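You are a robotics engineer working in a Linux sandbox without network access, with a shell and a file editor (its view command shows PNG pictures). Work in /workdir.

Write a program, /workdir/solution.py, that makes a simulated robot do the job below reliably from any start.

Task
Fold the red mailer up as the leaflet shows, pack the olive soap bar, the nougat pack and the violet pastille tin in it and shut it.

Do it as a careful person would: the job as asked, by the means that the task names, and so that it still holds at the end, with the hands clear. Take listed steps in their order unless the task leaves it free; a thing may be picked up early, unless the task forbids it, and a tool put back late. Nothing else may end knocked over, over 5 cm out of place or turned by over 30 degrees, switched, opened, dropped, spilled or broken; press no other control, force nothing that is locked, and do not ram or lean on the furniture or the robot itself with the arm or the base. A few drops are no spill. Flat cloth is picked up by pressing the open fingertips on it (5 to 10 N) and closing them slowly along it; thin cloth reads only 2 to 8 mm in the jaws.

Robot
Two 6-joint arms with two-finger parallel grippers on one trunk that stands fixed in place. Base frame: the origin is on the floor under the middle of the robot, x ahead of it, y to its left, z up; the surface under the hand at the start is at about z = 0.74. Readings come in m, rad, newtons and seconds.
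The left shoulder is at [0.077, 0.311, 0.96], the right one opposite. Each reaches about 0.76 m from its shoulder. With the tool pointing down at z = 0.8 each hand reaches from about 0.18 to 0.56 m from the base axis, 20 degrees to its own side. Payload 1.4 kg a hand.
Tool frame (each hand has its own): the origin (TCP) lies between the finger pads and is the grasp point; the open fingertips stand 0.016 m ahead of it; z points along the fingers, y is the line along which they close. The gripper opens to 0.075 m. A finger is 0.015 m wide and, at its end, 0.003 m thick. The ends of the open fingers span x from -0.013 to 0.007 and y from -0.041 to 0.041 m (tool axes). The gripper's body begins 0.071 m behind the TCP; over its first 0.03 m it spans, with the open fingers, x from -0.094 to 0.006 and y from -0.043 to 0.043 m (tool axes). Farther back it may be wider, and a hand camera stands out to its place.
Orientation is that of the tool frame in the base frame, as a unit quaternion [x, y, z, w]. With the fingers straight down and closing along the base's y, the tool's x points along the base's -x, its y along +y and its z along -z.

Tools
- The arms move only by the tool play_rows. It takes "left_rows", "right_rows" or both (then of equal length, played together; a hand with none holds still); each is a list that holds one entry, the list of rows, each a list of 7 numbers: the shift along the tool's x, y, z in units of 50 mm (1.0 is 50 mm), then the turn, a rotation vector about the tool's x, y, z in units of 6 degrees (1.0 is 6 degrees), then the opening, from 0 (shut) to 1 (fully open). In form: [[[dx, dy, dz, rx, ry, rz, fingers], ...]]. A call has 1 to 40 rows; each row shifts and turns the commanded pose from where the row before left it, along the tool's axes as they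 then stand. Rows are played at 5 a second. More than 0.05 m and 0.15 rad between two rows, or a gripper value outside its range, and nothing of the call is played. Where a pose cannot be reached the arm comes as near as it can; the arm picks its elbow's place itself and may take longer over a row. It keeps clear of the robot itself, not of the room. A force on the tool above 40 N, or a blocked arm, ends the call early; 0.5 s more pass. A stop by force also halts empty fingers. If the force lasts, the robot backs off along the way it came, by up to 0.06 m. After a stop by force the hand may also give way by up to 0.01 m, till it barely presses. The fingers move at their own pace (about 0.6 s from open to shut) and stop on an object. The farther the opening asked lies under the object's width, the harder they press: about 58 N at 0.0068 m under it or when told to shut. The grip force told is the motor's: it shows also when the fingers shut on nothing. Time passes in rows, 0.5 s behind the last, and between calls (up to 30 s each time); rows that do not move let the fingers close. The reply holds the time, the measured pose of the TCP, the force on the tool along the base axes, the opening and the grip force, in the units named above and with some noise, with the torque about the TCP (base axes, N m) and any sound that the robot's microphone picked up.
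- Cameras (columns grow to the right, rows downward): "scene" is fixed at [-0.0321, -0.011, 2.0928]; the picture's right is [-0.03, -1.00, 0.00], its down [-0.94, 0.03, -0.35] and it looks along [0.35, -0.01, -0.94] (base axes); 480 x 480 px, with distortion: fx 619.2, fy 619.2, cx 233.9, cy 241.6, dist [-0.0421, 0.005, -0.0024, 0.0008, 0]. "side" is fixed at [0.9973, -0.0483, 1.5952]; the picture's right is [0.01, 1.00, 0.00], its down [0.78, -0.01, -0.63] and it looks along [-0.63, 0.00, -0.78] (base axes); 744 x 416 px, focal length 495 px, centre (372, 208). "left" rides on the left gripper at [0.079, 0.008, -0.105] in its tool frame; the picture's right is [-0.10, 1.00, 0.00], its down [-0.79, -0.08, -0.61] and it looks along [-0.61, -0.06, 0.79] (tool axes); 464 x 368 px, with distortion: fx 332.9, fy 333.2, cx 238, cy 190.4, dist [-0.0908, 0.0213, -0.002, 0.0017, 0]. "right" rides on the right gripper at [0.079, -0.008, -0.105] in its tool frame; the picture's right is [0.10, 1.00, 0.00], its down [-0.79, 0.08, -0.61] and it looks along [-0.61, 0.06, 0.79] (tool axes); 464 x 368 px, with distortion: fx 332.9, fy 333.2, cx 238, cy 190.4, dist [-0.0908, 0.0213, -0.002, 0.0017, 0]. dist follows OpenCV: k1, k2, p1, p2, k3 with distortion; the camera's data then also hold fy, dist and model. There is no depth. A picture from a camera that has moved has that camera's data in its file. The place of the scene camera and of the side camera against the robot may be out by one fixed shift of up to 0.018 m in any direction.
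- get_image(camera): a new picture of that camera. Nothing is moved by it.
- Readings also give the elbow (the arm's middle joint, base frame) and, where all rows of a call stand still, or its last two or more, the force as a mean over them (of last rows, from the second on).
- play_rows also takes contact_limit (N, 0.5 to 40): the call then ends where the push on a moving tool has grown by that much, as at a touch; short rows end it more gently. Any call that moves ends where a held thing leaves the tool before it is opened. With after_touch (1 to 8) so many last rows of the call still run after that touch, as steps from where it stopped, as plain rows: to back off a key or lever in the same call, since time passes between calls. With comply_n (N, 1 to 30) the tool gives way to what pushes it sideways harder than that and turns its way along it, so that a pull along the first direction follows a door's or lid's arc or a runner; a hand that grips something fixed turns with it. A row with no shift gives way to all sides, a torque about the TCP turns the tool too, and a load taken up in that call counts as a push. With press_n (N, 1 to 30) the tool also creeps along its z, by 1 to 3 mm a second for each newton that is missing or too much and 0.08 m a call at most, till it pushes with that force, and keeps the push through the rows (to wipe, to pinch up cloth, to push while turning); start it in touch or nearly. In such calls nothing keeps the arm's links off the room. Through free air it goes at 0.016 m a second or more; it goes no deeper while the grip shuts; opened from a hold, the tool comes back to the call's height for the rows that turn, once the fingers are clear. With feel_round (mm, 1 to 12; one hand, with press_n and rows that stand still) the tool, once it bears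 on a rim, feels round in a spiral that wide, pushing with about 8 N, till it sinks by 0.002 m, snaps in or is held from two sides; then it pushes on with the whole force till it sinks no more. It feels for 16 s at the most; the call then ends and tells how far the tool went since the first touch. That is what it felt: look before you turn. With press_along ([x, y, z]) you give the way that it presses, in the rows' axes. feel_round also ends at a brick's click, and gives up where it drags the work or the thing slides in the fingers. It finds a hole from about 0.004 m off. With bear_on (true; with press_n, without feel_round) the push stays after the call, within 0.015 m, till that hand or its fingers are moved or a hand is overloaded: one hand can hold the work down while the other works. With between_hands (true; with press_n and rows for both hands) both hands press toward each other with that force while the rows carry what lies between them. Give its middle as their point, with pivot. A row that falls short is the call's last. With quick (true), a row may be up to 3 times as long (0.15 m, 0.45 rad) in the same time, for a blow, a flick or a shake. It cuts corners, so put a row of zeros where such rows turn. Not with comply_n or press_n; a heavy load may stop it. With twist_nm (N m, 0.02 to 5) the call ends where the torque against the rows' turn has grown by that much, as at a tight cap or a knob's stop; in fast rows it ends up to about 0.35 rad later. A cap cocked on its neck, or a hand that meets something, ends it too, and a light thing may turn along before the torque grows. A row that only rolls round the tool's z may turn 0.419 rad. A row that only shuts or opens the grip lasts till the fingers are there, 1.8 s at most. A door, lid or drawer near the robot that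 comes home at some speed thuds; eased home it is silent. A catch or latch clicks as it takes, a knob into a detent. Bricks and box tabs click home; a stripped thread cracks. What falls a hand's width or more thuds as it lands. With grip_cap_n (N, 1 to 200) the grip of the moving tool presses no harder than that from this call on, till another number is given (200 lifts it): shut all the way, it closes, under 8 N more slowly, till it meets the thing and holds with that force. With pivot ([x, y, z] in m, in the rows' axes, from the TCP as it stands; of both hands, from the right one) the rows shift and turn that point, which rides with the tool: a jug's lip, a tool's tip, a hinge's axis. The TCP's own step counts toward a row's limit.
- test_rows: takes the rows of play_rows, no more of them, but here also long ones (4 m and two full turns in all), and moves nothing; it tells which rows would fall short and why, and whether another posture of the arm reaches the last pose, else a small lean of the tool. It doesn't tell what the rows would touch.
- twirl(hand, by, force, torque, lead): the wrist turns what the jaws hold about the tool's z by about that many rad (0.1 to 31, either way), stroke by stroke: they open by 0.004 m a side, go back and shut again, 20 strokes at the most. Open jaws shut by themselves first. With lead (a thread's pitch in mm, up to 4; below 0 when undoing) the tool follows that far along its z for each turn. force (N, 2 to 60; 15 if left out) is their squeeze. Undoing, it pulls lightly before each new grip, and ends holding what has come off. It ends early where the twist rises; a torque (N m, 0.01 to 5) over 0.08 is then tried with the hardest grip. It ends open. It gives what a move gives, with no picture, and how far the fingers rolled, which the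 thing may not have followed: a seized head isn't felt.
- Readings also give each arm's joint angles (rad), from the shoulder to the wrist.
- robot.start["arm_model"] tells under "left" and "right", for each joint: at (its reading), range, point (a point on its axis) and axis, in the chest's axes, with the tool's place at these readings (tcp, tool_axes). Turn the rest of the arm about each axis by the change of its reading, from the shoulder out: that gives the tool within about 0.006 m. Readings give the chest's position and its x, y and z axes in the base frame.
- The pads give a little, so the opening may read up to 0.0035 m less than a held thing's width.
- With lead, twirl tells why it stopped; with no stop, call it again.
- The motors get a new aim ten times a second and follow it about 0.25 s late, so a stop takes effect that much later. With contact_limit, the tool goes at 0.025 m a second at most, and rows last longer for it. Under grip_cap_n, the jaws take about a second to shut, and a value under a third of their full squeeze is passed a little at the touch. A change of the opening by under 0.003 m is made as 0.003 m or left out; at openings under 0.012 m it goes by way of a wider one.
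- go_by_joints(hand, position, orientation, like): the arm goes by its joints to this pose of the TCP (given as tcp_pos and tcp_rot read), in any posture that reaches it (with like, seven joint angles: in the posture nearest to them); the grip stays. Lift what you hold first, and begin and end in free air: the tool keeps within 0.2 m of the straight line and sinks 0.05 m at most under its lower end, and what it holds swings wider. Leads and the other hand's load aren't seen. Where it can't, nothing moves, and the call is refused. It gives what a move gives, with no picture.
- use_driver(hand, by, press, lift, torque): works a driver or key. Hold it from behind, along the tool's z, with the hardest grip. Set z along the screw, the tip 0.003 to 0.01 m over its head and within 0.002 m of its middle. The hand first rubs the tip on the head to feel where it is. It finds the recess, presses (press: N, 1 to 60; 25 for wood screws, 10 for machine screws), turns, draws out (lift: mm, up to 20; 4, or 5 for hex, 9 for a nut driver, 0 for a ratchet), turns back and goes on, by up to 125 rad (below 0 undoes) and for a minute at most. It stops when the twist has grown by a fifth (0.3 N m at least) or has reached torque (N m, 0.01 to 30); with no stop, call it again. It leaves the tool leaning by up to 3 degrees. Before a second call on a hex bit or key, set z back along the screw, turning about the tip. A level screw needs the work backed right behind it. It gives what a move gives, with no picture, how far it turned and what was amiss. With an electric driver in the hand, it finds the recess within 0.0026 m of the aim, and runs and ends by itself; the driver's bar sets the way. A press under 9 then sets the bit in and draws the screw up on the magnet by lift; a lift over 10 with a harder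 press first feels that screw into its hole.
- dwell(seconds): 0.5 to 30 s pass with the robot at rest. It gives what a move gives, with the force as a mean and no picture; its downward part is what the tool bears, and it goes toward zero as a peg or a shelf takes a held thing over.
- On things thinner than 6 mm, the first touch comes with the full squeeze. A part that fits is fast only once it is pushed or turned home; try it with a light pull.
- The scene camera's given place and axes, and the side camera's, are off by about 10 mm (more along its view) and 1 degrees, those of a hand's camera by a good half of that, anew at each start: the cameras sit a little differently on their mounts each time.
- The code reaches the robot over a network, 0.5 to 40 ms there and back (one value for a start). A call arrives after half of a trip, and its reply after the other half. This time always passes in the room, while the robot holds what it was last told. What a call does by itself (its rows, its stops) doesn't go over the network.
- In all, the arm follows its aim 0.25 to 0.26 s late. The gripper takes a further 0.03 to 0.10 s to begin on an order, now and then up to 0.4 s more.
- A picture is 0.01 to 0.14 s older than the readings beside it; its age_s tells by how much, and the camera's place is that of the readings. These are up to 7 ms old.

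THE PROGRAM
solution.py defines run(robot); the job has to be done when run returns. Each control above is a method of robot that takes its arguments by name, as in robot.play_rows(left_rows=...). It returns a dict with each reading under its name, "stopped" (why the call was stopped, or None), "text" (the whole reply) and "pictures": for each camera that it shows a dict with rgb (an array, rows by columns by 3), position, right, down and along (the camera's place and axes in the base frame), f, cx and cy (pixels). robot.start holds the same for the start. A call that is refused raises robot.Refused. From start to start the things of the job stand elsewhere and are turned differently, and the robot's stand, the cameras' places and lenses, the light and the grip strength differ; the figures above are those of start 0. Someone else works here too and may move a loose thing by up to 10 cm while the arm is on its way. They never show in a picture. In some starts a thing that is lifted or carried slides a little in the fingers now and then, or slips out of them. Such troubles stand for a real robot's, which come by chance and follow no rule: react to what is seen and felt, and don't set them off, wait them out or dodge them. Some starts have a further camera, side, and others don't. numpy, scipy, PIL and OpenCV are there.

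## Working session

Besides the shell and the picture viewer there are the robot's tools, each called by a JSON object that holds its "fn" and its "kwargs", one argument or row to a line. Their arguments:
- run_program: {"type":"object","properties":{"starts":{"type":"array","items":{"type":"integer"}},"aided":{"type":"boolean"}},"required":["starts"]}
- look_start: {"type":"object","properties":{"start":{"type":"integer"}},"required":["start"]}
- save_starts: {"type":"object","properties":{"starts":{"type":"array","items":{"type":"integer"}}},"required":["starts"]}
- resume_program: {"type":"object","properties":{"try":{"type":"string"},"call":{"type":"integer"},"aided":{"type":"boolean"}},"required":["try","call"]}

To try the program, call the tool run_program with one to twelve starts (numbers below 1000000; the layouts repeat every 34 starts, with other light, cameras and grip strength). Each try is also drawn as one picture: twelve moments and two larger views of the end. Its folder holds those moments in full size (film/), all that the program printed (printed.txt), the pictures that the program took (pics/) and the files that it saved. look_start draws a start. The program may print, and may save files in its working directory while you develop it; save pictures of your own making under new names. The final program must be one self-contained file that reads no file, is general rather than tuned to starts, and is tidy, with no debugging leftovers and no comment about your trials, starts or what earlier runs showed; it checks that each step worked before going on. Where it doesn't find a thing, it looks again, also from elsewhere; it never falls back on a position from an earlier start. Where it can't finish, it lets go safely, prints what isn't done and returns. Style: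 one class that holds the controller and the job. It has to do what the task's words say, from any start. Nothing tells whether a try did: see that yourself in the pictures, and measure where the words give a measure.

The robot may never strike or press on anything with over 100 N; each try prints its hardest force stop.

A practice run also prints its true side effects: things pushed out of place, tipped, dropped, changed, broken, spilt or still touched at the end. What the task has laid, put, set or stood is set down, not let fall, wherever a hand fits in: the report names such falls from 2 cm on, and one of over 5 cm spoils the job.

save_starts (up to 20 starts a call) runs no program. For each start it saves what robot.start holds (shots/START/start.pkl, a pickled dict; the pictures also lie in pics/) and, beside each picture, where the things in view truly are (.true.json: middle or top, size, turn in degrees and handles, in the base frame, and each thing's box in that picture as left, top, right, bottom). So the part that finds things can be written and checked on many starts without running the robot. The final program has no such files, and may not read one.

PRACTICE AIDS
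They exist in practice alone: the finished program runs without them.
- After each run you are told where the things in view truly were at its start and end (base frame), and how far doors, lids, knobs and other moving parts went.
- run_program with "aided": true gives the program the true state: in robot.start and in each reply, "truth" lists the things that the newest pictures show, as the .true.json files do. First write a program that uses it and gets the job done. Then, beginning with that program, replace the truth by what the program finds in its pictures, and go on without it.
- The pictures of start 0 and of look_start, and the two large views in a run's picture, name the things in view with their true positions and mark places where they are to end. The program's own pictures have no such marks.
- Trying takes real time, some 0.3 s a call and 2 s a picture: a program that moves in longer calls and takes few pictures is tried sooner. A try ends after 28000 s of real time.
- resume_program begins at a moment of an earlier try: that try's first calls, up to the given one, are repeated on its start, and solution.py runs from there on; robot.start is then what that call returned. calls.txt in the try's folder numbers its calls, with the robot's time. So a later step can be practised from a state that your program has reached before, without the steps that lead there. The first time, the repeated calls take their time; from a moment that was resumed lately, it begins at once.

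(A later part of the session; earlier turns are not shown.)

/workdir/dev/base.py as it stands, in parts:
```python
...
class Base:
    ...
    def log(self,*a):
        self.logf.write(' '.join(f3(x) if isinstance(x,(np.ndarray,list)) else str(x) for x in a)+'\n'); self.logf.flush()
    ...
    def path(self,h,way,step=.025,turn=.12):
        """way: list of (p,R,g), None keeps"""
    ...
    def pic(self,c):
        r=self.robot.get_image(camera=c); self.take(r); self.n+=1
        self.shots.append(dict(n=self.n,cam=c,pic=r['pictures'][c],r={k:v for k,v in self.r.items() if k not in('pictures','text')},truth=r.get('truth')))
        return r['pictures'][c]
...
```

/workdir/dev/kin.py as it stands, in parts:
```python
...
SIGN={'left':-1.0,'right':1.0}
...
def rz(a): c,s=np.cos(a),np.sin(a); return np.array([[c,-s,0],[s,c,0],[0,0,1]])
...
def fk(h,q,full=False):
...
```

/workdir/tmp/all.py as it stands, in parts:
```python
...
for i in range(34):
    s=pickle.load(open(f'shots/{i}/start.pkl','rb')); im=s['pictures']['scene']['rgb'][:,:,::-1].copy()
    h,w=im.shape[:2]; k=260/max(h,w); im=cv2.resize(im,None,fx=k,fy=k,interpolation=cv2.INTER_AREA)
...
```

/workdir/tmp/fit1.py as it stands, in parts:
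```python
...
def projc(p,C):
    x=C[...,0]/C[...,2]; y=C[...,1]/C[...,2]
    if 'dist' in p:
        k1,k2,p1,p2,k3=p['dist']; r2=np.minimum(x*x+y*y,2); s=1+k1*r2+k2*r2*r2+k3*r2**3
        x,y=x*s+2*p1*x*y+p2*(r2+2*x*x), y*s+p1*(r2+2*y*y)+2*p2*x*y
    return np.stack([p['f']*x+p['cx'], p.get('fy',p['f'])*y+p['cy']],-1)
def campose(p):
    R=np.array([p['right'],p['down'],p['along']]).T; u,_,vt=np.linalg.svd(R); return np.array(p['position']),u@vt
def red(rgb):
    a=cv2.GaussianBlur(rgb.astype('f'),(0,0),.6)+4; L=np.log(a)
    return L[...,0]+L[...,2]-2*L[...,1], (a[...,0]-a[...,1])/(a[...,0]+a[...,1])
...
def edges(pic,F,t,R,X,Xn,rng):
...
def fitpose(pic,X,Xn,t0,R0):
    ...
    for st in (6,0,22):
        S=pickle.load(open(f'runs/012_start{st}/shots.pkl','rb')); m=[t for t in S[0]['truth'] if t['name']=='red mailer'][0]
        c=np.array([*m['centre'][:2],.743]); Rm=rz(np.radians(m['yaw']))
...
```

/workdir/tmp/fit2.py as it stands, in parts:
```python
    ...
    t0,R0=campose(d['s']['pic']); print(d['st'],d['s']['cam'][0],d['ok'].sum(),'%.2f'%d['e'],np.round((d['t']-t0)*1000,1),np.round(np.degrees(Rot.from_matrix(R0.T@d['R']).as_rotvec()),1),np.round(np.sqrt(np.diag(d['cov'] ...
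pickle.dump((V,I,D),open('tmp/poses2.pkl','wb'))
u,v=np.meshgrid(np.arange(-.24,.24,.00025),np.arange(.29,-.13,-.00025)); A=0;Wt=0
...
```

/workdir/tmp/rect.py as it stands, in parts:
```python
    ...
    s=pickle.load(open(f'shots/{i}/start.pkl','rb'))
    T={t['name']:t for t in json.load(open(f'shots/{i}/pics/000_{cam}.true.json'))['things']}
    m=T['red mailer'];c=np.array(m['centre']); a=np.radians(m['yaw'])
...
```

View /workdir/tmp/rect.png

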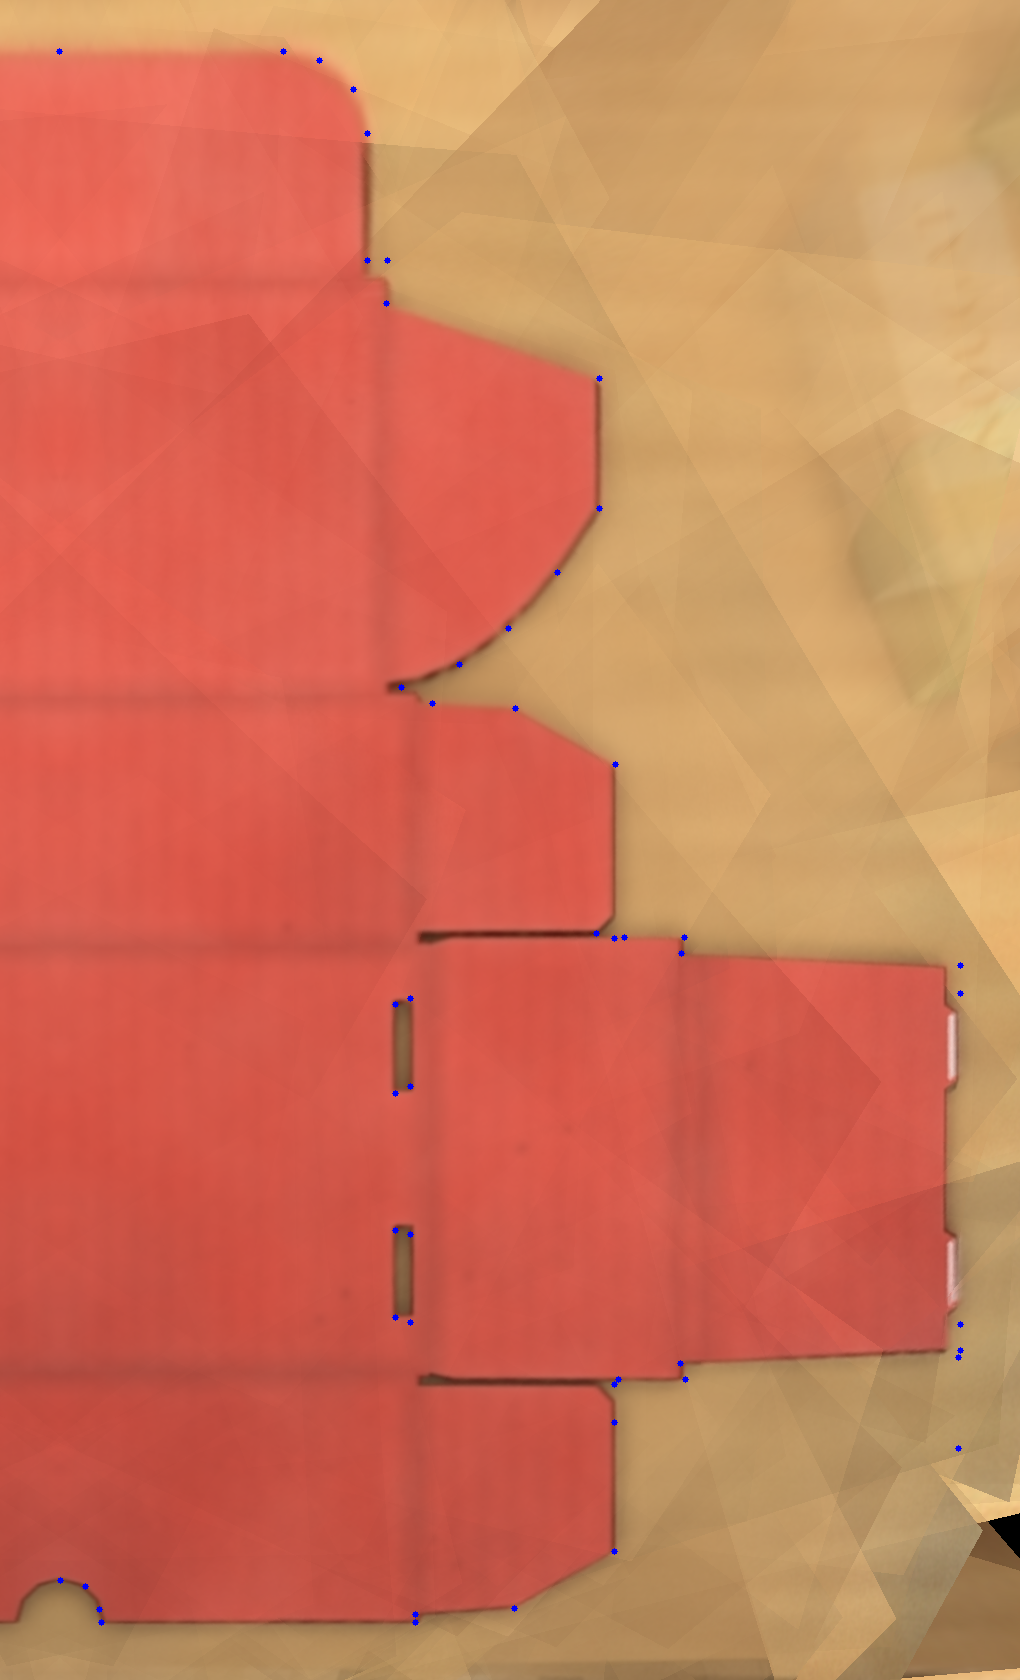

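```bash
cd /workdir
cat > tmp/fit3.py <<'E'
import sys; sys.path.insert(0,'tmp')
from fit1 import *
CH=[[(0,-106.6),(6,-108.3),(9.6,-112.6),(10.5,-117.2),(90,-117.2)],[(90,-115.2),(114.8,-113.6),(140.1,-99.3),(140.1,-61)],[(141,-55.8),(158,-55.8)],[(158,-51.8),(223.8,-48.5)],[(223.8,-17),(223.8,17)],[(223.8,48.5),(158,51.8)],[(158,55.8),(141,55.8)],
[(140.1,61),(140.1,99.3),(114.8,113.6),(96,114.9)],[(94,121.3),(101,124.8),(113.2,134),(125.8,148),(136.3,164.2),(136.3,197),(82.6,215.8)],[(77.7,222),(77.7,259),(74.2,270),(65.6,277.3),(56.4,279.5),(0,279.6)],
[(84.8,17.5),(84.8,40.5)],[(88.6,40.5),(88.6,17.5)],[(84.8,-40.5),(84.8,-17.5)],[(88.6,-17.5),(88.6,-40.5)]]
P=[];N=[]
for ch in CH:
    ch=np.array(ch)/1000
    for a,b in zip(ch[:-1],ch[1:]):
        L=np.linalg.norm(b-a); n=max(1,int(L/.003)-1)
        for t in (np.arange(n)+1)/(n+1): P.append(a+(b-a)*t); N.append(np.array([b[1]-a[1],a[0]-b[0]])/L)
P=np.array(P);N=np.array(N); P=np.vstack([P,P*[-1,1]]);N=np.vstack([N,N*[-1,1]])
V,I,D=pickle.load(open('tmp/poses2.pkl','rb'))
for d in D:
    W=lambda P:d['c']+np.c_[P,0*P[:,0]]@d['Rm'].T
    X=W(P);Xn=W(P+.001*N); pic=d['s']['pic']; t0,R0=d['c']+(d['t']-d['c'])*1.0105,d['R']; F=red(pic['rgb']); x=np.zeros(6)
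    pose=lambda x:(t0+x[:3],R0@Rot.from_rotvec(x[3:]).as_matrix())
    for rng in (4,3,3):
        ok,E,n=edges(pic,F,*pose(x),X,Xn,rng)
        def res(x):
            t,R=pose(x); return np.r_[((projc(pic,(X[ok]-t)@R)-E[ok])*n[ok]).sum(1),x*3]
        r=least_squares(res,x,loss='cauchy',f_scale=.5,x_scale=[.01]*3+[.03]*3); x=r.x
    d['t'],d['R']=pose(x); d['e']=np.median(np.abs(r.fun[:-6])); d.update(ok=ok,E=E[ok],n=n[ok],X=X[ok],cov=np.linalg.inv(r.jac.T@r.jac))
print(np.round([d['e'] for d in D],2))
pickle.dump(D,open('tmp/poses3.pkl','wb'))
E
python3 tmp/fit3.py
cat > tmp/cal.py <<'E'
import sys; sys.path.insert(0,'tmp')
from fit1 import *
D=pickle.load(open('tmp/poses3.pkl','rb'))
def grav(h,q):
    # rough gravity torque per joint
    def U(q):
        p,R,sh,el,wr,w=fk(h,q,True); return 9.81*(1.2*(sh[2]+el[2])/2+1.0*(el[2]+wr[2])/2+.4*(wr[2]+w[2])/2+.8*(w+R@[.01,0,.06])[2])
    return np.array([(U(q+1e-5*e)-U(q))/1e-5 for e in np.eye(6)])
for st in (6,0,22):
  for h in SIGN:
    A=[d for d in D if d['st']==st and d['s']['cam']==h]; prev=None
    for d in A:
        r=d['s']['r']; p=np.array(r[h+'_tcp_pos']); R=Rot.from_quat(r[h+'_tcp_rot']).as_matrix(); d['q']=np.delete(r[h+'_joint angles'],2)
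        d['g']=grav(h,d['q']); d['dir']=np.sign(d['q']-prev) if prev is not None else np.zeros(6); prev=d['q']
        t0,R0=campose(d['s']['pic']); p,R=fk(h,d['q']); d['m']=(R.T@(t0-p),R.T@R0)
    mt=np.mean([d['m'][0] for d in A],0); mR=Rot.from_matrix([d['m'][1] for d in A]).mean().as_matrix()
    A=[d for d in A if d['e']<.25 and d['ok'].sum()>90]
    def run(use):
        def res(x,out=False):
            o=[];E=[]
            for d in A:
                q=d['q']+x[:6]
                if 'g' in use: q=q-x[12:18]*d['g']
                if 's' in use: q=q-x[18:24]*np.tanh(d['g']/.05)*[0,1,1,1,1,1]
                if 'b' in use: q=q-x[24:30]*d['dir']
                if 'k' in use: q=q+x[30:36]*(d['q']-np.mean([a['q'] for a in A],0))
                p,R=fk(h,q); t=p+R@(mt+x[6:9]); Rc=R@Rot.from_rotvec(x[9:12]).as_matrix()@mR
                B=rz(x[38]); tt=d['c']+B@(d['t']-d['c'])+[x[36],x[37],0]; RR=B@d['R']
                e=np.r_[t-tt,Rot.from_matrix(RR.T@Rc).as_rotvec()]
                L=np.linalg.cholesky(np.linalg.inv(d['cov']*.3+np.diag([.0005]*3+[.002]*3)**2)); o.append(L.T@e)
                tip=Rc.T@(p+R@[0,0,.016]-t); E.append(np.r_[(t+Rc@tip-tt-RR@tip)*1000,np.degrees(e[3:])])
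            if out: return np.array(E)
            return np.r_[np.concatenate(o),x/np.r_[[.05]*6,[.004]*3,[.012]*3,[.02]*6,[.02]*6,[.02]*6,[.02]*6,.0003,.0003,.005]]
        r=least_squares(res,np.zeros(39),loss='soft_l1',f_scale=2); x=r.x; E=res(x,True)
        print(st,h[0],use.ljust(4),'n',len(A),'cost %.0f'%r.cost,'rms',np.round(E.std(0),2),'off',np.round(np.degrees(x[:6]),1),'cam',np.round(x[6:9]*1000,1),np.round(np.degrees(x[9:12]),1),*[k+str(np.round(np.degrees(x[i:i+6]),2)) for k,i in zip('gsbk',(12,18,24,30)) if k in use])
    for use in ('','g','gs','gb','gk'): run(use)
E
time python3 tmp/cal.py
```

```text
[0.08 0.11 0.14 0.09 0.12 0.12 0.17 0.1  0.12 0.16 0.16 0.11 0.22 0.15
 0.08 0.11 0.14 0.43 0.11 0.13 0.08 0.11 0.13 0.11 0.08 0.11 0.12 0.07
 0.11 0.11 0.09 0.09 0.13 0.1  0.1  0.08 0.13 0.1  0.14 0.14 0.13 0.11
 0.09 0.06 0.08 0.11 0.13 0.14 0.1  0.11 0.09 0.14 0.1  0.1  0.11 0.14
 0.1  0.13 0.09 0.12 0.07 0.12 0.11 0.1  0.12 0.13 0.13 0.12 0.11 0.09
 0.11 0.1  0.1  0.13 0.07 0.14 0.13 0.12 0.17 0.12 0.11 0.13 0.09 0.09
 0.18 0.17 0.12 0.1  0.09 0.1  0.09 0.17 0.13 0.23 0.19 0.15 0.13 0.16
 0.14 0.08 0.13 0.1 ]
6 l      n 15 cost 154 rms [1.41 1.44 1.07 0.13 0.17 0.08] off [-1.8  1.9 -2.2  6.7 -0.2  1.3] cam [ 2.4  2.4 -4. ] [-0.3 -0.1 -0.2]
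6 l g    n 15 cost 152 rms [1.35 1.4  1.14 0.13 0.18 0.09] off [-1.8  1.3 -1.2  6.7 -0.1  1.4] cam [ 2.5  2.4 -2.8] [-0.3 -0.1 -0.2] g[-0.    0.05 -0.27  0.62  0.   -0.05]
6 l gs   n 15 cost 152 rms [1.35 1.41 1.14 0.13 0.18 0.09] off [-1.8  1.2 -1.1  6.  -0.2  1.3] cam [ 2.5  2.4 -2.9] [-0.3 -0.1 -0.2] g[-0.    0.05 -0.26  0.6  -0.2   0.03] s[ 0.    0.18 -0.17  0.76  0.04 -0.01]
6 l gb   n 15 cost 130 rms [1.   0.94 1.15 0.11 0.18 0.12] off [-1.9  1.2 -0.8  6.7 -0.1  1.5] cam [ 2.2  2.3 -2.7] [-0.4 -0.1 -0.2] g[-0.    0.07 -0.36  0.72  0.26 -0.64] b[ 0.16  0.01 -0.01 -0.01 -0.03 -0.06]
6 l gk   n 15 cost 108 rms [0.9  0.9  1.23 0.1  0.25 0.22] off [-2.1  1.8 -3.4  6.7 -0.1  1.6] cam [ 2.7  2.5 -6.1] [-0.4 -0.1 -0.2] g[-0.    0.16 -0.18  1.39  0.53 -1.51] k[-1.62  0.32  1.47  1.6   0.04 -0.07]
6 r      n 16 cost 103 rms [0.84 0.82 0.95 0.11 0.16 0.11] off [ 0.7 -0.7  1.1 -3.4  1.4 -0.3] cam [-2.5 -0.9  2. ] [-0.3 -0.2  0. ]
6 r g    n 16 cost 83 rms [0.86 0.9  0.59 0.13 0.17 0.1 ] off [ 0.9 -2.2  1.1 -3.6  1.4 -0.4] cam [-2.5 -0.9  2.2] [-0.3 -0.2  0. ] g[ 0.    0.11  0.22 -0.01 -0.16  0.08]
6 r gs   n 16 cost 83 rms [0.88 0.88 0.6  0.13 0.17 0.1 ] off [ 0.9 -1.9  0.9 -3.6  1.4 -0.4] cam [-2.5 -0.9  2.2] [-0.3 -0.2  0. ] g[ 0.    0.11  0.22 -0.05 -0.02  0.04] s[-0.   -0.29  0.14  0.01 -0.04  0.01]
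6 r gb   n 16 cost 80 rms [0.89 0.79 0.56 0.12 0.14 0.1 ] off [ 0.9 -2.1  1.2 -3.6  1.4 -0.3] cam [-2.4 -0.9  2. ] [-0.3 -0.2  0. ] g[-0.    0.12  0.14  0.09  0.   -0.01] b[ 0.04  0.02  0.01 -0.03 -0.03 -0.04]
6 r gk   n 16 cost 58 rms [0.63 0.77 0.69 0.13 0.22 0.09] off [ 1.1 -1.4  4.2 -4.4  1.3 -0.4] cam [-2.7 -0.8  1.1] [-0.3 -0.2  0. ] g[ 0.   -0.07 -0.25  0.67  0.13  0.78] k[ 0.61  0.18 -1.3  -0.45  0.15  0.02]
0 l      n 16 cost 105 rms [0.95 1.14 1.72 0.16 0.16 0.19] off [-0.3  0.5 -0.2  0.4 -0.2 -2.9] cam [-0.1 -1.4  4.4] [ 0.2 -0.2  0.2]
0 l g    n 16 cost 76 rms [0.89 0.85 1.3  0.16 0.14 0.17] off [-0.3 -0.8 -0.7  0.4 -0.1 -2.7] cam [-0.3 -1.1  6.4] [ 0.2 -0.3  0.2] g[ 0.    0.1   0.18  0.51 -0.55  0.9 ]
0 l gs   n 16 cost 75 rms [0.91 0.83 1.29 0.15 0.15 0.16] off [-0.3 -0.7 -0.6  0.5 -0.1 -2.7] cam [-0.3 -1.1  6.4] [ 0.2 -0.3  0.2] g[-0.    0.11  0.19  0.56 -0.67  0.04] s[-0.   -0.11 -0.1  -0.13  0.02  0.13]
0 l gb   n 16 cost 54 rms [0.64 0.66 1.23 0.14 0.15 0.11] off [-0.2 -0.3 -0.6  0.1 -0.1 -2.7] cam [-0.2 -1.2  4.5] [ 0.2 -0.3  0.2] g[ 0.    0.08  0.15  0.56 -0.86  0.72] b[ 0.13  0.02  0.06 -0.03  0.11 -0.  ]
0 l gk   n 16 cost 59 rms [0.67 0.61 1.13 0.16 0.17 0.16] off [-0.2 -1.8 -1.2  0.4 -0.  -2.6] cam [-0.5 -1.3  4. ] [ 0.2 -0.3  0.2] g[-0.    0.27  0.3  -0.4  -0.47 -0.48] k[-0.67 -1.22 -0.05 -0.49 -0.1  -0.05]
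0 r      n 16 cost 173 rms [1.17 0.9  1.3  0.14 0.2  0.14] off [ 0.  -1.   1.3 -5.1 -1.   1.2] cam [ 9.5  2.  -6.7] [ 0.1 -0.2 -0.1]
0 r g    n 16 cost 152 rms [0.96 1.   0.85 0.21 0.19 0.16] off [ 0.2 -2.3  0.7 -5.1 -1.   1.1] cam [ 9.4  2.1 -6. ] [ 0.1 -0.2 -0.1] g[-0.    0.11  0.32 -0.02 -0.13 -0.19]
0 r gs   n 16 cost 151 rms [0.95 1.02 0.84 0.2  0.19 0.16] off [ 0.2 -2.   0.7 -5.2 -1.   1.1] cam [ 9.4  2.1 -6. ] [ 0.1 -0.1 -0.1] g[-0.    0.11  0.3   0.01 -0.71  0.01] s[ 0.   -0.3   0.1   0.02  0.12 -0.07]
0 r gb   n 16 cost 145 rms [0.85 0.96 0.78 0.19 0.18 0.11] off [ 0.1 -2.   0.1 -5.  -1.   1. ] cam [ 9.4  2.1 -5.8] [ 0.1 -0.2 -0.1] g[ 0.    0.09  0.41 -0.04 -0.37 -0.3 ] b[0.06 0.04 0.09 0.1  0.04 0.02]
0 r gk   n 16 cost 139 rms [1.   1.08 1.09 0.25 0.23 0.19] off [ 0.7 -0.9  2.8 -5.9 -1.   1.2] cam [ 9.2  2.3 -7.5] [ 0.1 -0.2 -0.1] g[ 0.   -0.19  0.17 -0.09 -0.36  0.22] k[ 0.55  1.2  -1.1  -0.7  -0.1  -0.01]
22 l      n 15 cost 105 rms [1.   0.62 1.13 0.13 0.24 0.07] off [ 0.1 -0.7  1.2 -2.3  0.1  1.8] cam [-1.7 -2.1 -3.6] [ 0.1 -0.2  0. ]
22 l g    n 15 cost 83 rms [0.98 0.73 0.89 0.12 0.21 0.08] off [ 0.3 -2.   0.8 -2.4  0.1  1.7] cam [-1.3 -2.  -2.5] [ 0.1 -0.1  0. ] g[-0.    0.08  0.28  0.04  1.36  0.98]
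22 l gs   n 15 cost 81 rms [1.01 0.73 0.89 0.12 0.21 0.08] off [ 0.3 -1.7  0.6 -2.   0.1  1.7] cam [-1.3 -2.  -2.5] [ 0.1 -0.2  0. ] g[0.   0.08 0.29 0.04 0.93 0.  ] s[-0.   -0.27  0.1  -0.39  0.06  0.13]
22 l gb   n 15 cost 80 rms [0.79 0.77 0.9  0.12 0.2  0.09] off [ 0.3 -1.8  0.3 -2.3  0.1  1.7] cam [-1.5 -2.  -2.6] [ 0.1 -0.2  0. ] g[ 0.    0.05  0.37 -0.2   1.33  0.8 ] b[ 0.03  0.02  0.06  0.05  0.   -0.04]
22 l gk   n 15 cost 63 rms [0.63 0.74 1.03 0.12 0.22 0.1 ] off [ 0.4 -2.2  3.3 -2.7  0.1  1.7] cam [-1.7 -1.9 -2.2] [ 0.1 -0.2  0. ] g[-0.    0.04 -0.09 -0.26 -0.28  0.4 ] k[ 0.46 -0.95 -1.37 -0.96 -0.65 -0.03]
22 r      n 16 cost 102 rms [1.15 1.01 1.11 0.16 0.24 0.11] off [ 0.4  0.5 -0.7  1.7  1.5 -2.1] cam [ 2.6 -0.1  0.6] [-0.3  0.  -0.1]
22 r g    n 16 cost 92 rms [0.99 0.97 0.99 0.14 0.24 0.1 ] off [ 0.4  0.5 -1.8  1.8  1.5 -2.2] cam [2.6 0.  1.4] [-0.3  0.  -0.1] g[-0.    0.    0.22  0.64 -0.53 -0.12]
22 r gs   n 16 cost 92 rms [0.99 0.94 0.99 0.14 0.24 0.1 ] off [ 0.4  0.5 -1.7  1.9  1.6 -2.2] cam [2.6 0.  1.5] [-0.3  0.  -0.1] g[-0.    0.    0.23  0.61 -0.27 -0.02] s[ 0.    0.08 -0.26  0.01 -0.08 -0.05]
22 r gb   n 16 cost 73 rms [0.85 0.8  1.   0.15 0.19 0.09] off [ 0.4  1.  -2.   1.8  1.6 -2.1] cam [2.8 0.  0.5] [-0.3  0.  -0.1] g[ 0.   -0.01  0.19  0.72 -0.56 -0.45] b[ 0.14  0.02 -0.01 -0.02  0.02  0.05]
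22 r gk   n 16 cost 74 rms [0.87 0.83 1.04 0.16 0.22 0.13] off [ 0.3 -0.2 -4.2  2.1  1.5 -2.1] cam [ 2.6 -0.1  0.2] [-0.3  0.  -0.1] g[ 0.    0.17  0.6   0.13 -0.58 -0.41] k[-0.77 -0.43  0.93  0.37 -0.04  0.05]
real	0m37.361s
user	0m37.204s
sys	0m0.056s
```

```bash
cd /workdir
cat > tmp/tips.py <<'E'
import sys; sys.path.insert(0,'tmp')
from fit1 import *
D=pickle.load(open('tmp/poses3.pkl','rb'))
cal={(6,'left'):([2.5,2.4,-2.8],[-.3,-.1,-.2]),(6,'right'):([-2.5,-.9,2.2],[-.3,-.2,0]),(0,'left'):([-.3,-1.1,6.4],[.2,-.3,.2]),(0,'right'):([9.4,2.1,-6],[.1,-.2,-.1]),(22,'left'):([-1.3,-2,-2.5],[.1,-.1,0]),(22,'right'):([2.6,0,1.4],[-.3,0,-.1])}
ims=[]
for (st,h),(dt,dr) in cal.items():
    A=[d for d in D if d['st']==st and d['s']['cam']==h]; r=A[0]['s']['r']; pic=A[0]['s']['pic']
    p,R=fk(h,np.delete(r[h+'_joint angles'],2)); t0,R0=campose(pic); mt,mR=R.T@(t0-p),R.T@R0
    im=np.median([d['s']['pic']['rgb'] for d in A],0).astype('u1')[:,:,::-1]; im=cv2.resize(im[120:260,90:390],None,fx=3,fy=3,interpolation=cv2.INTER_CUBIC)
    X=np.array([(x,s*y,.016) for s in(1,-1) for x in(.006,-.004) for y in (.0375,.040)])
    for (t,Rc),col in (((mt,mR),(0,255,255)),((mt+np.array(dt)/1000,Rot.from_rotvec(np.radians(dr)).as_matrix()@mR),(255,255,0))):
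        for q in projc(pic,(X-t)@Rc): cv2.circle(im,tuple(((q-[90,120]+.5)*3).astype(int)),2,col,-1)
    print(st,h,np.round(mt,4),pic['f'],pic['cx'],pic['cy'],pic['rgb'].shape); ims.append(im)
cv2.imwrite('tmp/m.png',np.vstack([np.hstack(ims[k:k+2]) for k in(0,2,4)]))
E
python3 tmp/tips.py
```

```text
6 left [ 0.0793  0.0086 -0.1061] 332.9 238.0 190.4 (368, 464, 3)
6 right [ 0.0798 -0.008  -0.1042] 332.9 238.0 190.4 (368, 464, 3)
0 left [ 0.0783  0.0079 -0.1057] 332.9 238.0 190.4 (368, 464, 3)
0 right [ 0.0795 -0.0082 -0.1046] 332.9 238.0 190.4 (368, 464, 3)
22 left [ 0.0788  0.0088 -0.1054] 332.9 238.0 190.4 (368, 464, 3)
22 right [ 0.079  -0.0079 -0.1044] 332.9 238.0 190.4 (368, 464, 3)
```

View /workdir/tmp/m.png

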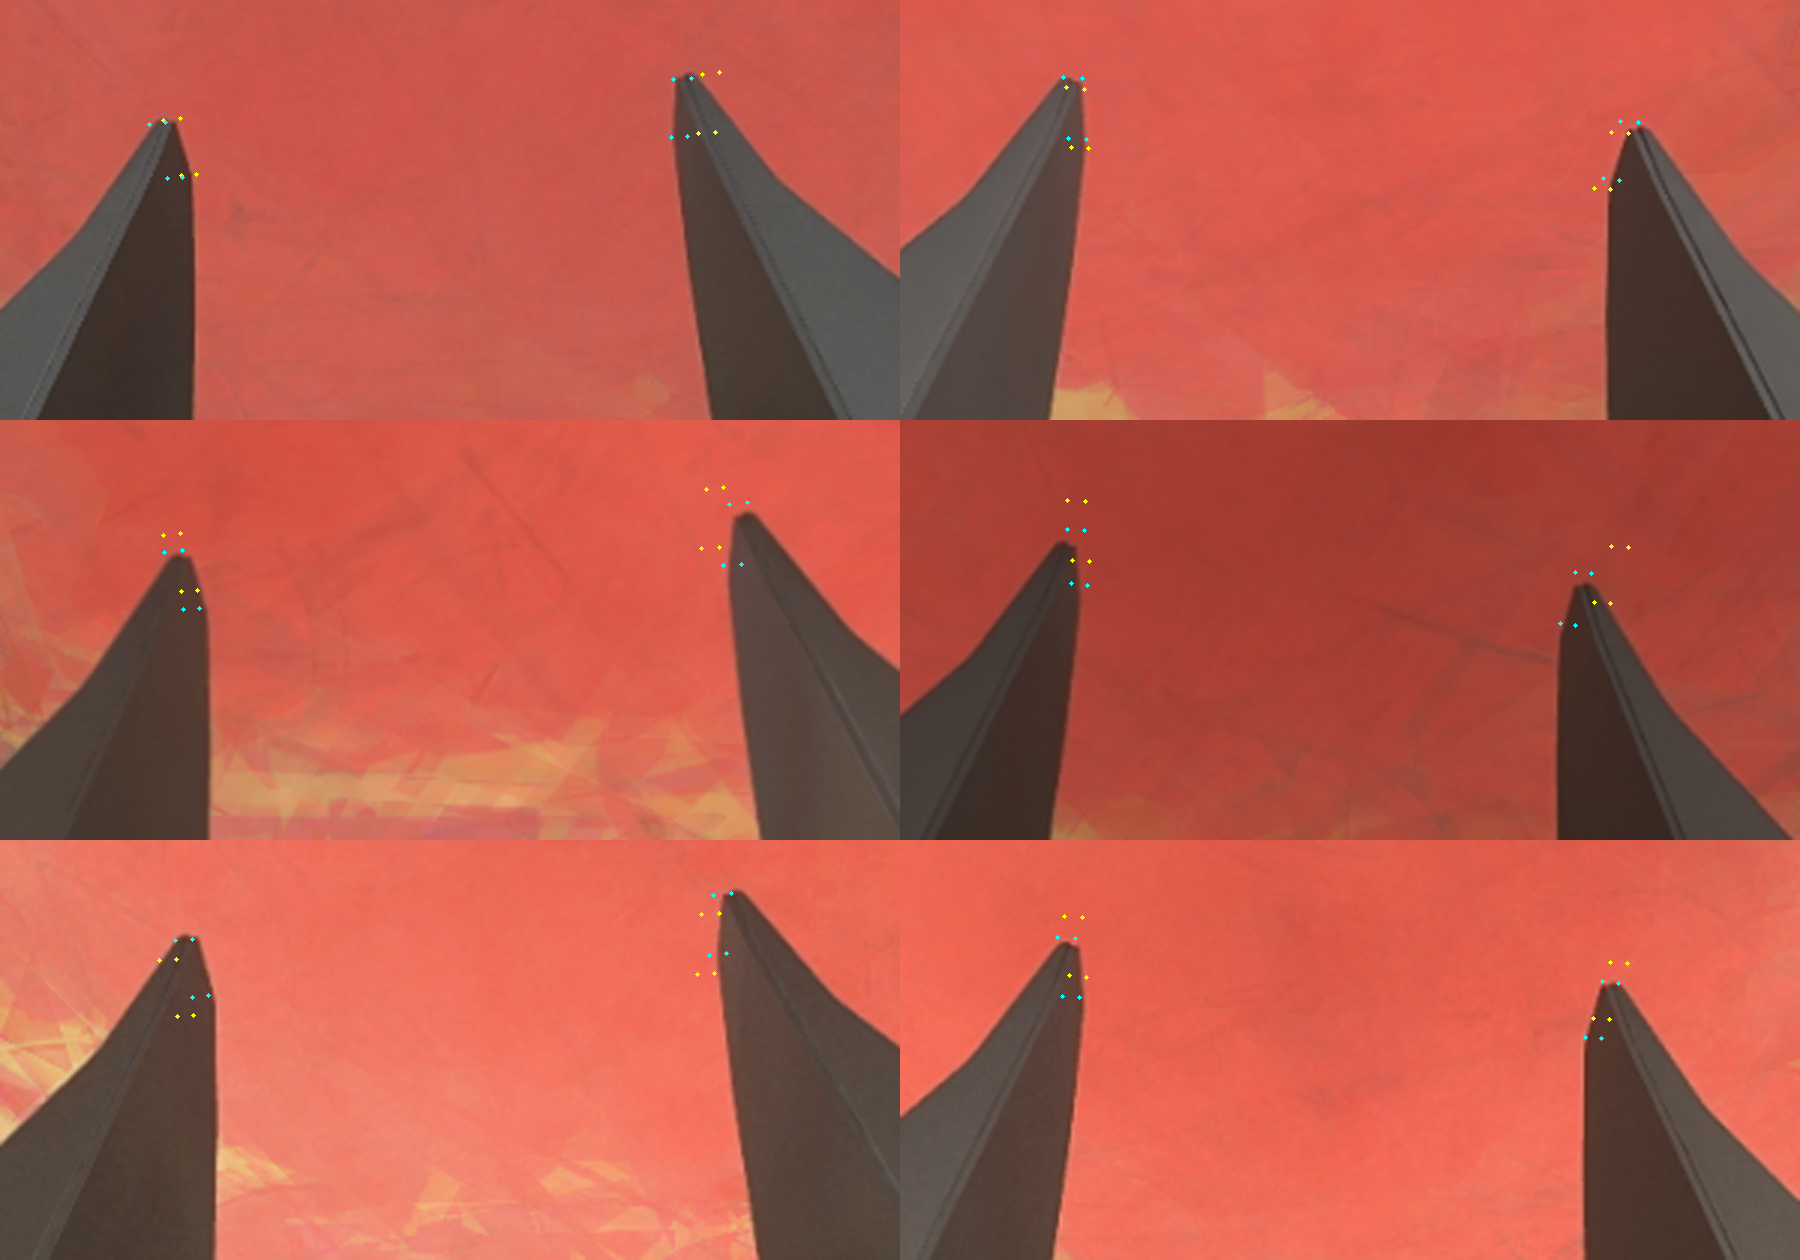

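```bash
cd /workdir; cat > tmp/top.py <<'E'
import sys,json; sys.path.insert(0,'tmp')
from fit1 import *
exec(open('tmp/fit3.py').read().split('V,I,D=')[0].split('from fit1 import *')[1])
ims=[]; out={}
for i in range(34):
    s=pickle.load(open(f'shots/{i}/start.pkl','rb')); T={}
    for cam in('scene','side','left','right'):
        for t in json.load(open(f'shots/{i}/pics/000_{cam}.true.json'))['things']: T[t['name']]=t
    m=T['red mailer']; c=np.array([*m['centre'][:2],.743]); Rm=rz(np.radians(m['yaw'])); W=lambda P:c+np.c_[P,0*P[:,0]]@Rm.T
    y,x=np.meshgrid(np.arange(.45,-.62,-.0035),np.arange(.9,.08,-.0035)); G=np.stack([x,y,0*x+.74],-1); R_={}
    for cam in('scene','side'):
        pic=s['pictures'][cam]; t0,R0=campose(pic); (t,R),ok,E,n,e,cov=fitpose(pic,W(P),W(P+.001*N),t0,R0); out[i,cam]=(t,R,e,ok.sum())
        q=projc(pic,(G-t)@R).astype('f'); R_[cam]=cv2.remap(pic['rgb'],q[...,0],q[...,1],cv2.INTER_LINEAR)
    a,b=R_['scene'],R_['side']; sat=lambda a:(a.max(2).astype('f')-a.min(2))
    im=np.where((sat(a)+10>sat(b))[...,None],a,b)[:,:,::-1].copy()
    for X in(.2,.3,.4,.6): cv2.line(im,(0,int((.9-X)/.0035)),(im.shape[1],int((.9-X)/.0035)),(255,255,0),1) if X in(.2,) else cv2.line(im,(0,int((.9-X)/.0035)),(15,int((.9-X)/.0035)),(255,255,0),1)
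    cv2.line(im,(int(.45/.0035),0),(int(.45/.0035),im.shape[0]),(255,255,0),1)
    cv2.putText(im,str(i),(3,14),0,.5,(0,255,255),1); ims.append(im); out[i]=T
ims+=[ims[0]*0]*2
cv2.imwrite('tmp/m.png',np.vstack([np.hstack(ims[k*6:k*6+6]) for k in range(6)])); pickle.dump(out,open('tmp/top.pkl','wb'))
print(sorted({k for i in range(34) for k in out[i]}))
E
python3 tmp/top.py
```

```text
['large tower leg', 'nougat pack', 'olive soap bar', 'red mailer', 'red mailer back wall', 'red mailer front wall', 'red mailer inside', 'red mailer left back ear', 'red mailer left front ear', 'red mailer left inner wall', 'red mailer left lid wing', 'red mailer left outer wall', 'red mailer left wall top', 'red mailer lid', 'red mailer right back ear', 'red mailer right front ear', 'red mailer right inner wall', 'red mailer right lid wing', 'red mailer right outer wall', 'red mailer right wall top', 'red mailer tuck flap', 'small tower leg', 'tower arch', 'violet pastille tin']
```

View /workdir/tmp/m.png

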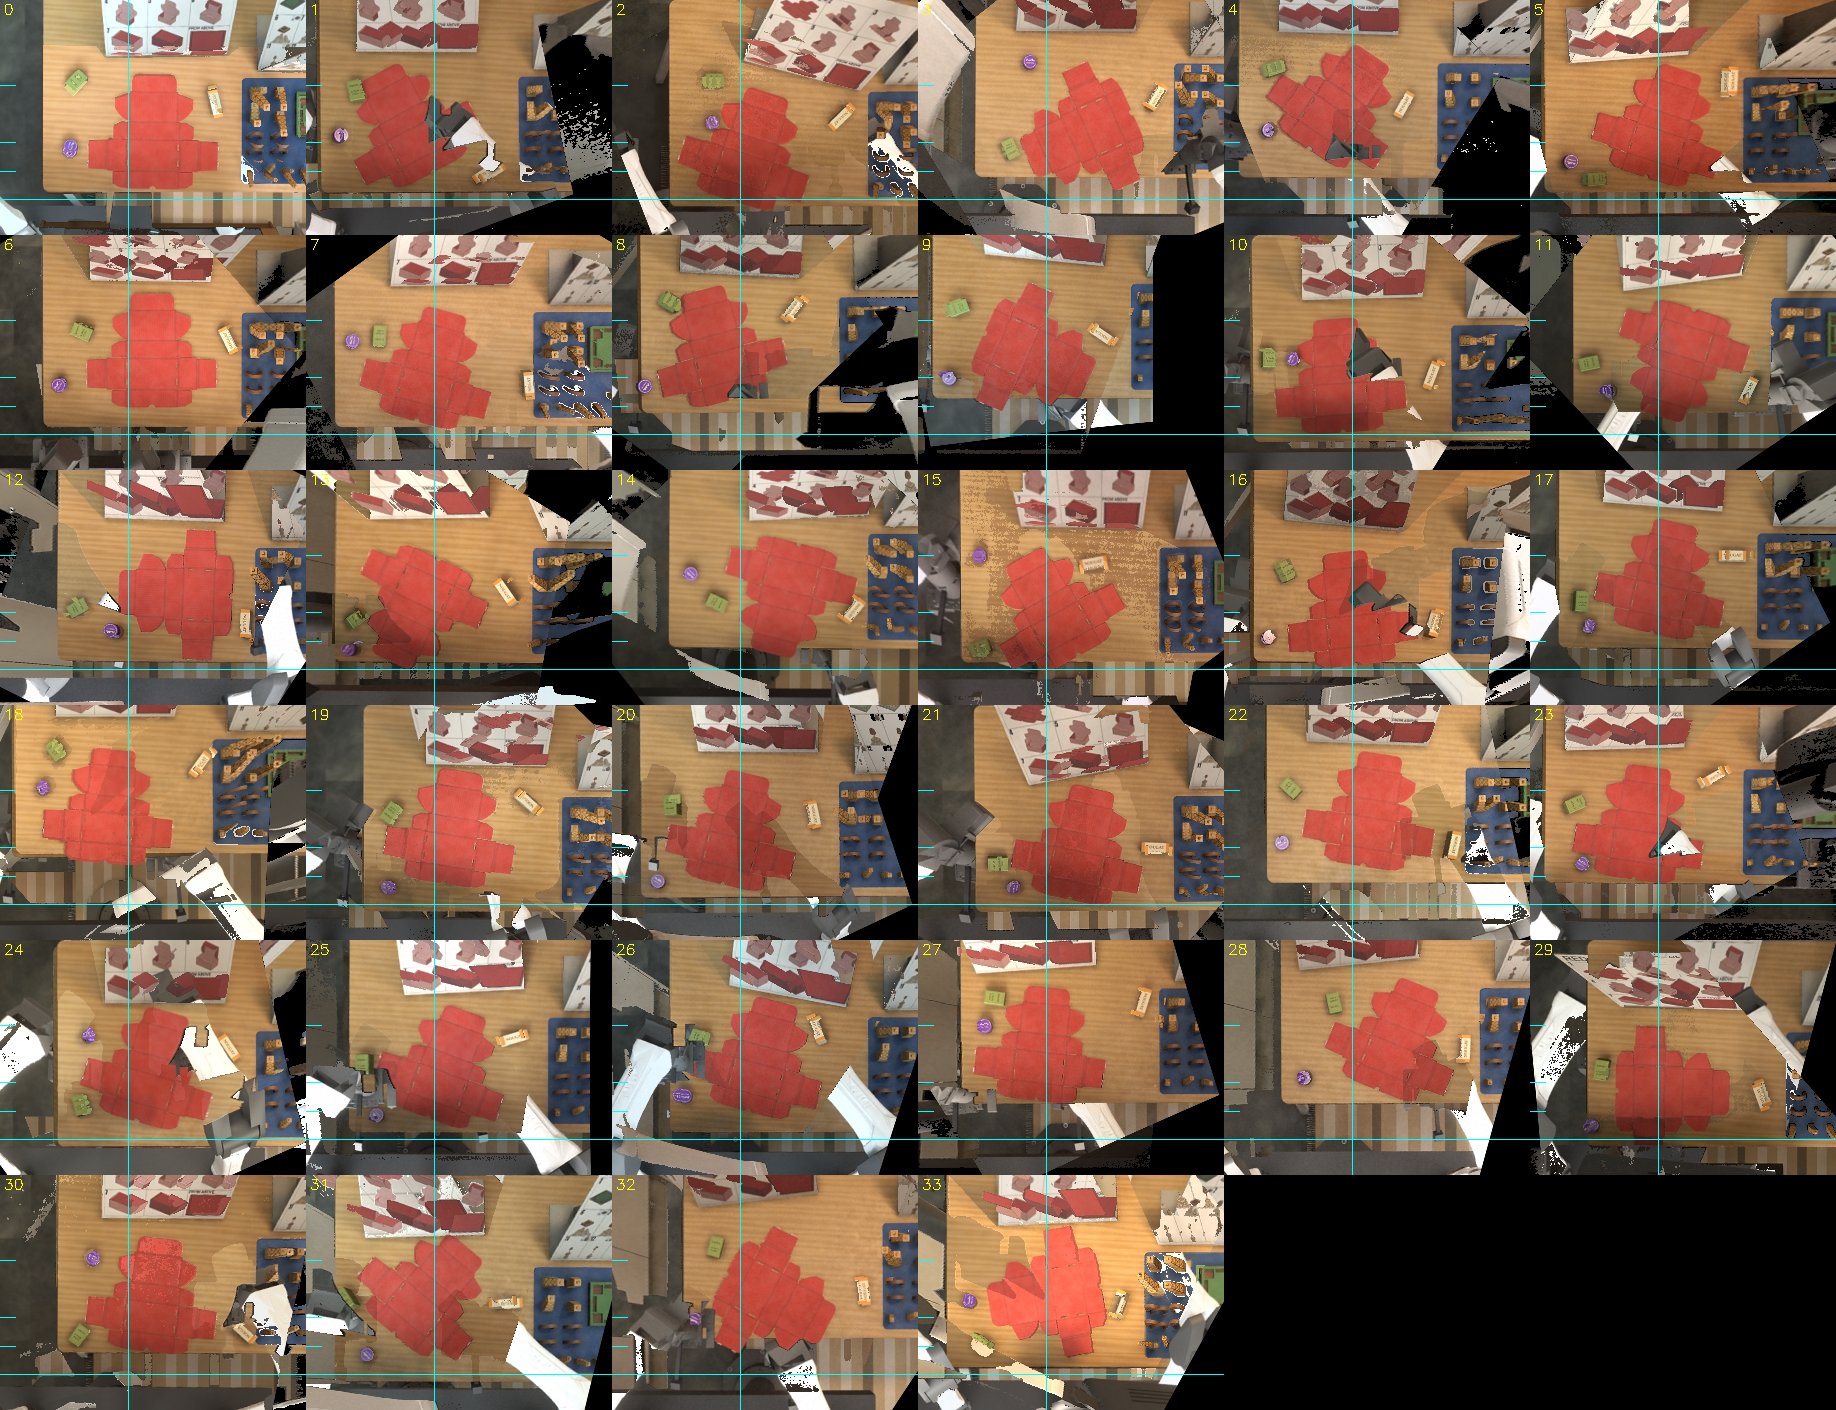

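```bash
cd /workdir
python3 - <<'E'
import pickle,numpy as np,cv2,sys
sys.path.insert(0,'tmp'); from fit1 import *
o=pickle.load(open('tmp/top.pkl','rb'))
print({o[i]['red mailer']['centre'][2] for i in range(34)})
rows=[]
for i in range(34):
    s=pickle.load(open(f'shots/{i}/start.pkl','rb')); T=o[i]; m=T['red mailer']
    for cam in('scene','side','left','right'):
        pic=s['pictures'][cam]; t,R=o[i,cam][:2] if cam in('scene','side') else campose(pic)
        a=cv2.GaussianBlur(pic['rgb'].astype('f'),(0,0),.6)+4; L=np.log(a); rg=L[...,0]-L[...,1]; gb=L[...,1]-L[...,2]
        red_=(rg>.55)&(rg-gb>.45); wood=(rg>.03)&(rg<.55)&(gb>.25)&(rg<gb)
        if red_.sum()>2000: rows.append((i,cam,*np.percentile(rg[red_],[10,50]),np.median(gb[red_]),np.median(rg[wood]),np.median(gb[wood]),np.median(a[wood][:,0])))
A=np.array([r[2:] for r in rows]); print(len(A)); print(np.round(np.percentile(A,[0,5,50,95,100],axis=0),2))
for n in('olive soap bar','violet pastille tin','nougat pack'):
    V=[]
    for i in range(34):
        s=pickle.load(open(f'shots/{i}/start.pkl','rb'))
        if n not in o[i]: continue
        pic=s['pictures']['side']; t,R=o[i,'side'][:2]; c=np.array(o[i][n]['centre'])+[0,0,.009]; q=projc(pic,(c-t)@R).round().astype(int)
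        a=np.median(pic['rgb'][q[1]-4:q[1]+5,q[0]-4:q[0]+5].reshape(-1,3),0)+4; V.append((np.log(a[0]/a[1]),np.log(a[1]/a[2]),a[1]))
    print(n,len(V),np.round(np.nanpercentile(V,[10,50,90],axis=0),2).tolist())
E
```

```text
{0.741}
130
[[6.3000e-01 7.6000e-01 6.0000e-02 1.4000e-01 3.3000e-01 1.0472e+02]
 [6.6000e-01 8.0000e-01 9.0000e-02 2.0000e-01 3.5000e-01 1.3971e+02]
 [7.6000e-01 8.7000e-01 1.6000e-01 2.6000e-01 4.2000e-01 1.7197e+02]
 [8.6000e-01 9.3000e-01 2.2000e-01 3.2000e-01 4.8000e-01 2.0971e+02]
 [9.1000e-01 9.8000e-01 2.3000e-01 3.7000e-01 5.1000e-01 2.5720e+02]]
olive soap bar 34 [[-0.07, 0.14, 80.2], [-0.02, 0.55, 155.5], [0.07, 0.59, 189.8]]
violet pastille tin 34 [[0.14, -0.61, 59.3], [0.29, -0.33, 103.5], [0.47, -0.04, 166.8]]
nougat pack 34 [[0.01, 0.14, 183.0], [0.09, 0.21, 213.0], [0.14, 0.24, 246.4]]
```

```bash
cd /workdir; python3 - <<'E'
import pickle,numpy as np,cv2,sys
sys.path.insert(0,'tmp'); from fit1 import *
S=pickle.load(open('runs/012_start6/shots.pkl','rb')); D=pickle.load(open('tmp/poses3.pkl','rb'))
ims=[]
for d in D:
    if d['s']['cam'] in('scene','side') and d['st'] in (0,22):
        pic=d['s']['pic']; im=cv2.resize(pic['rgb'][:,:,::-1],None,fx=1.3,fy=1.3); im=(255*(im/255.)**.6).astype('u1')
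        def ln(a,b,c): 
            q=projc(pic,(np.linspace(a,b,12)-d['t'])@d['R']); cv2.polylines(im,[(q*1.3).astype(int)],False,c,1)
        for z in(.88,.83): ln((.15,-.38,z),(.15,.38,z),(0,255,255))
        ln((.15,.38,.88),(-.1,.38,.88),(0,255,255)); ln((.15,-.38,.88),(-.1,-.38,.88),(0,255,255))
        o=np.zeros((630,970,3),'u1'); o[:im.shape[0],:im.shape[1]]=im[:630,:970]; ims.append(o)
cv2.imwrite('tmp/m.png',np.vstack([np.hstack(ims[:2]),np.hstack(ims[2:])]))
E
```

```text
(no output)
```

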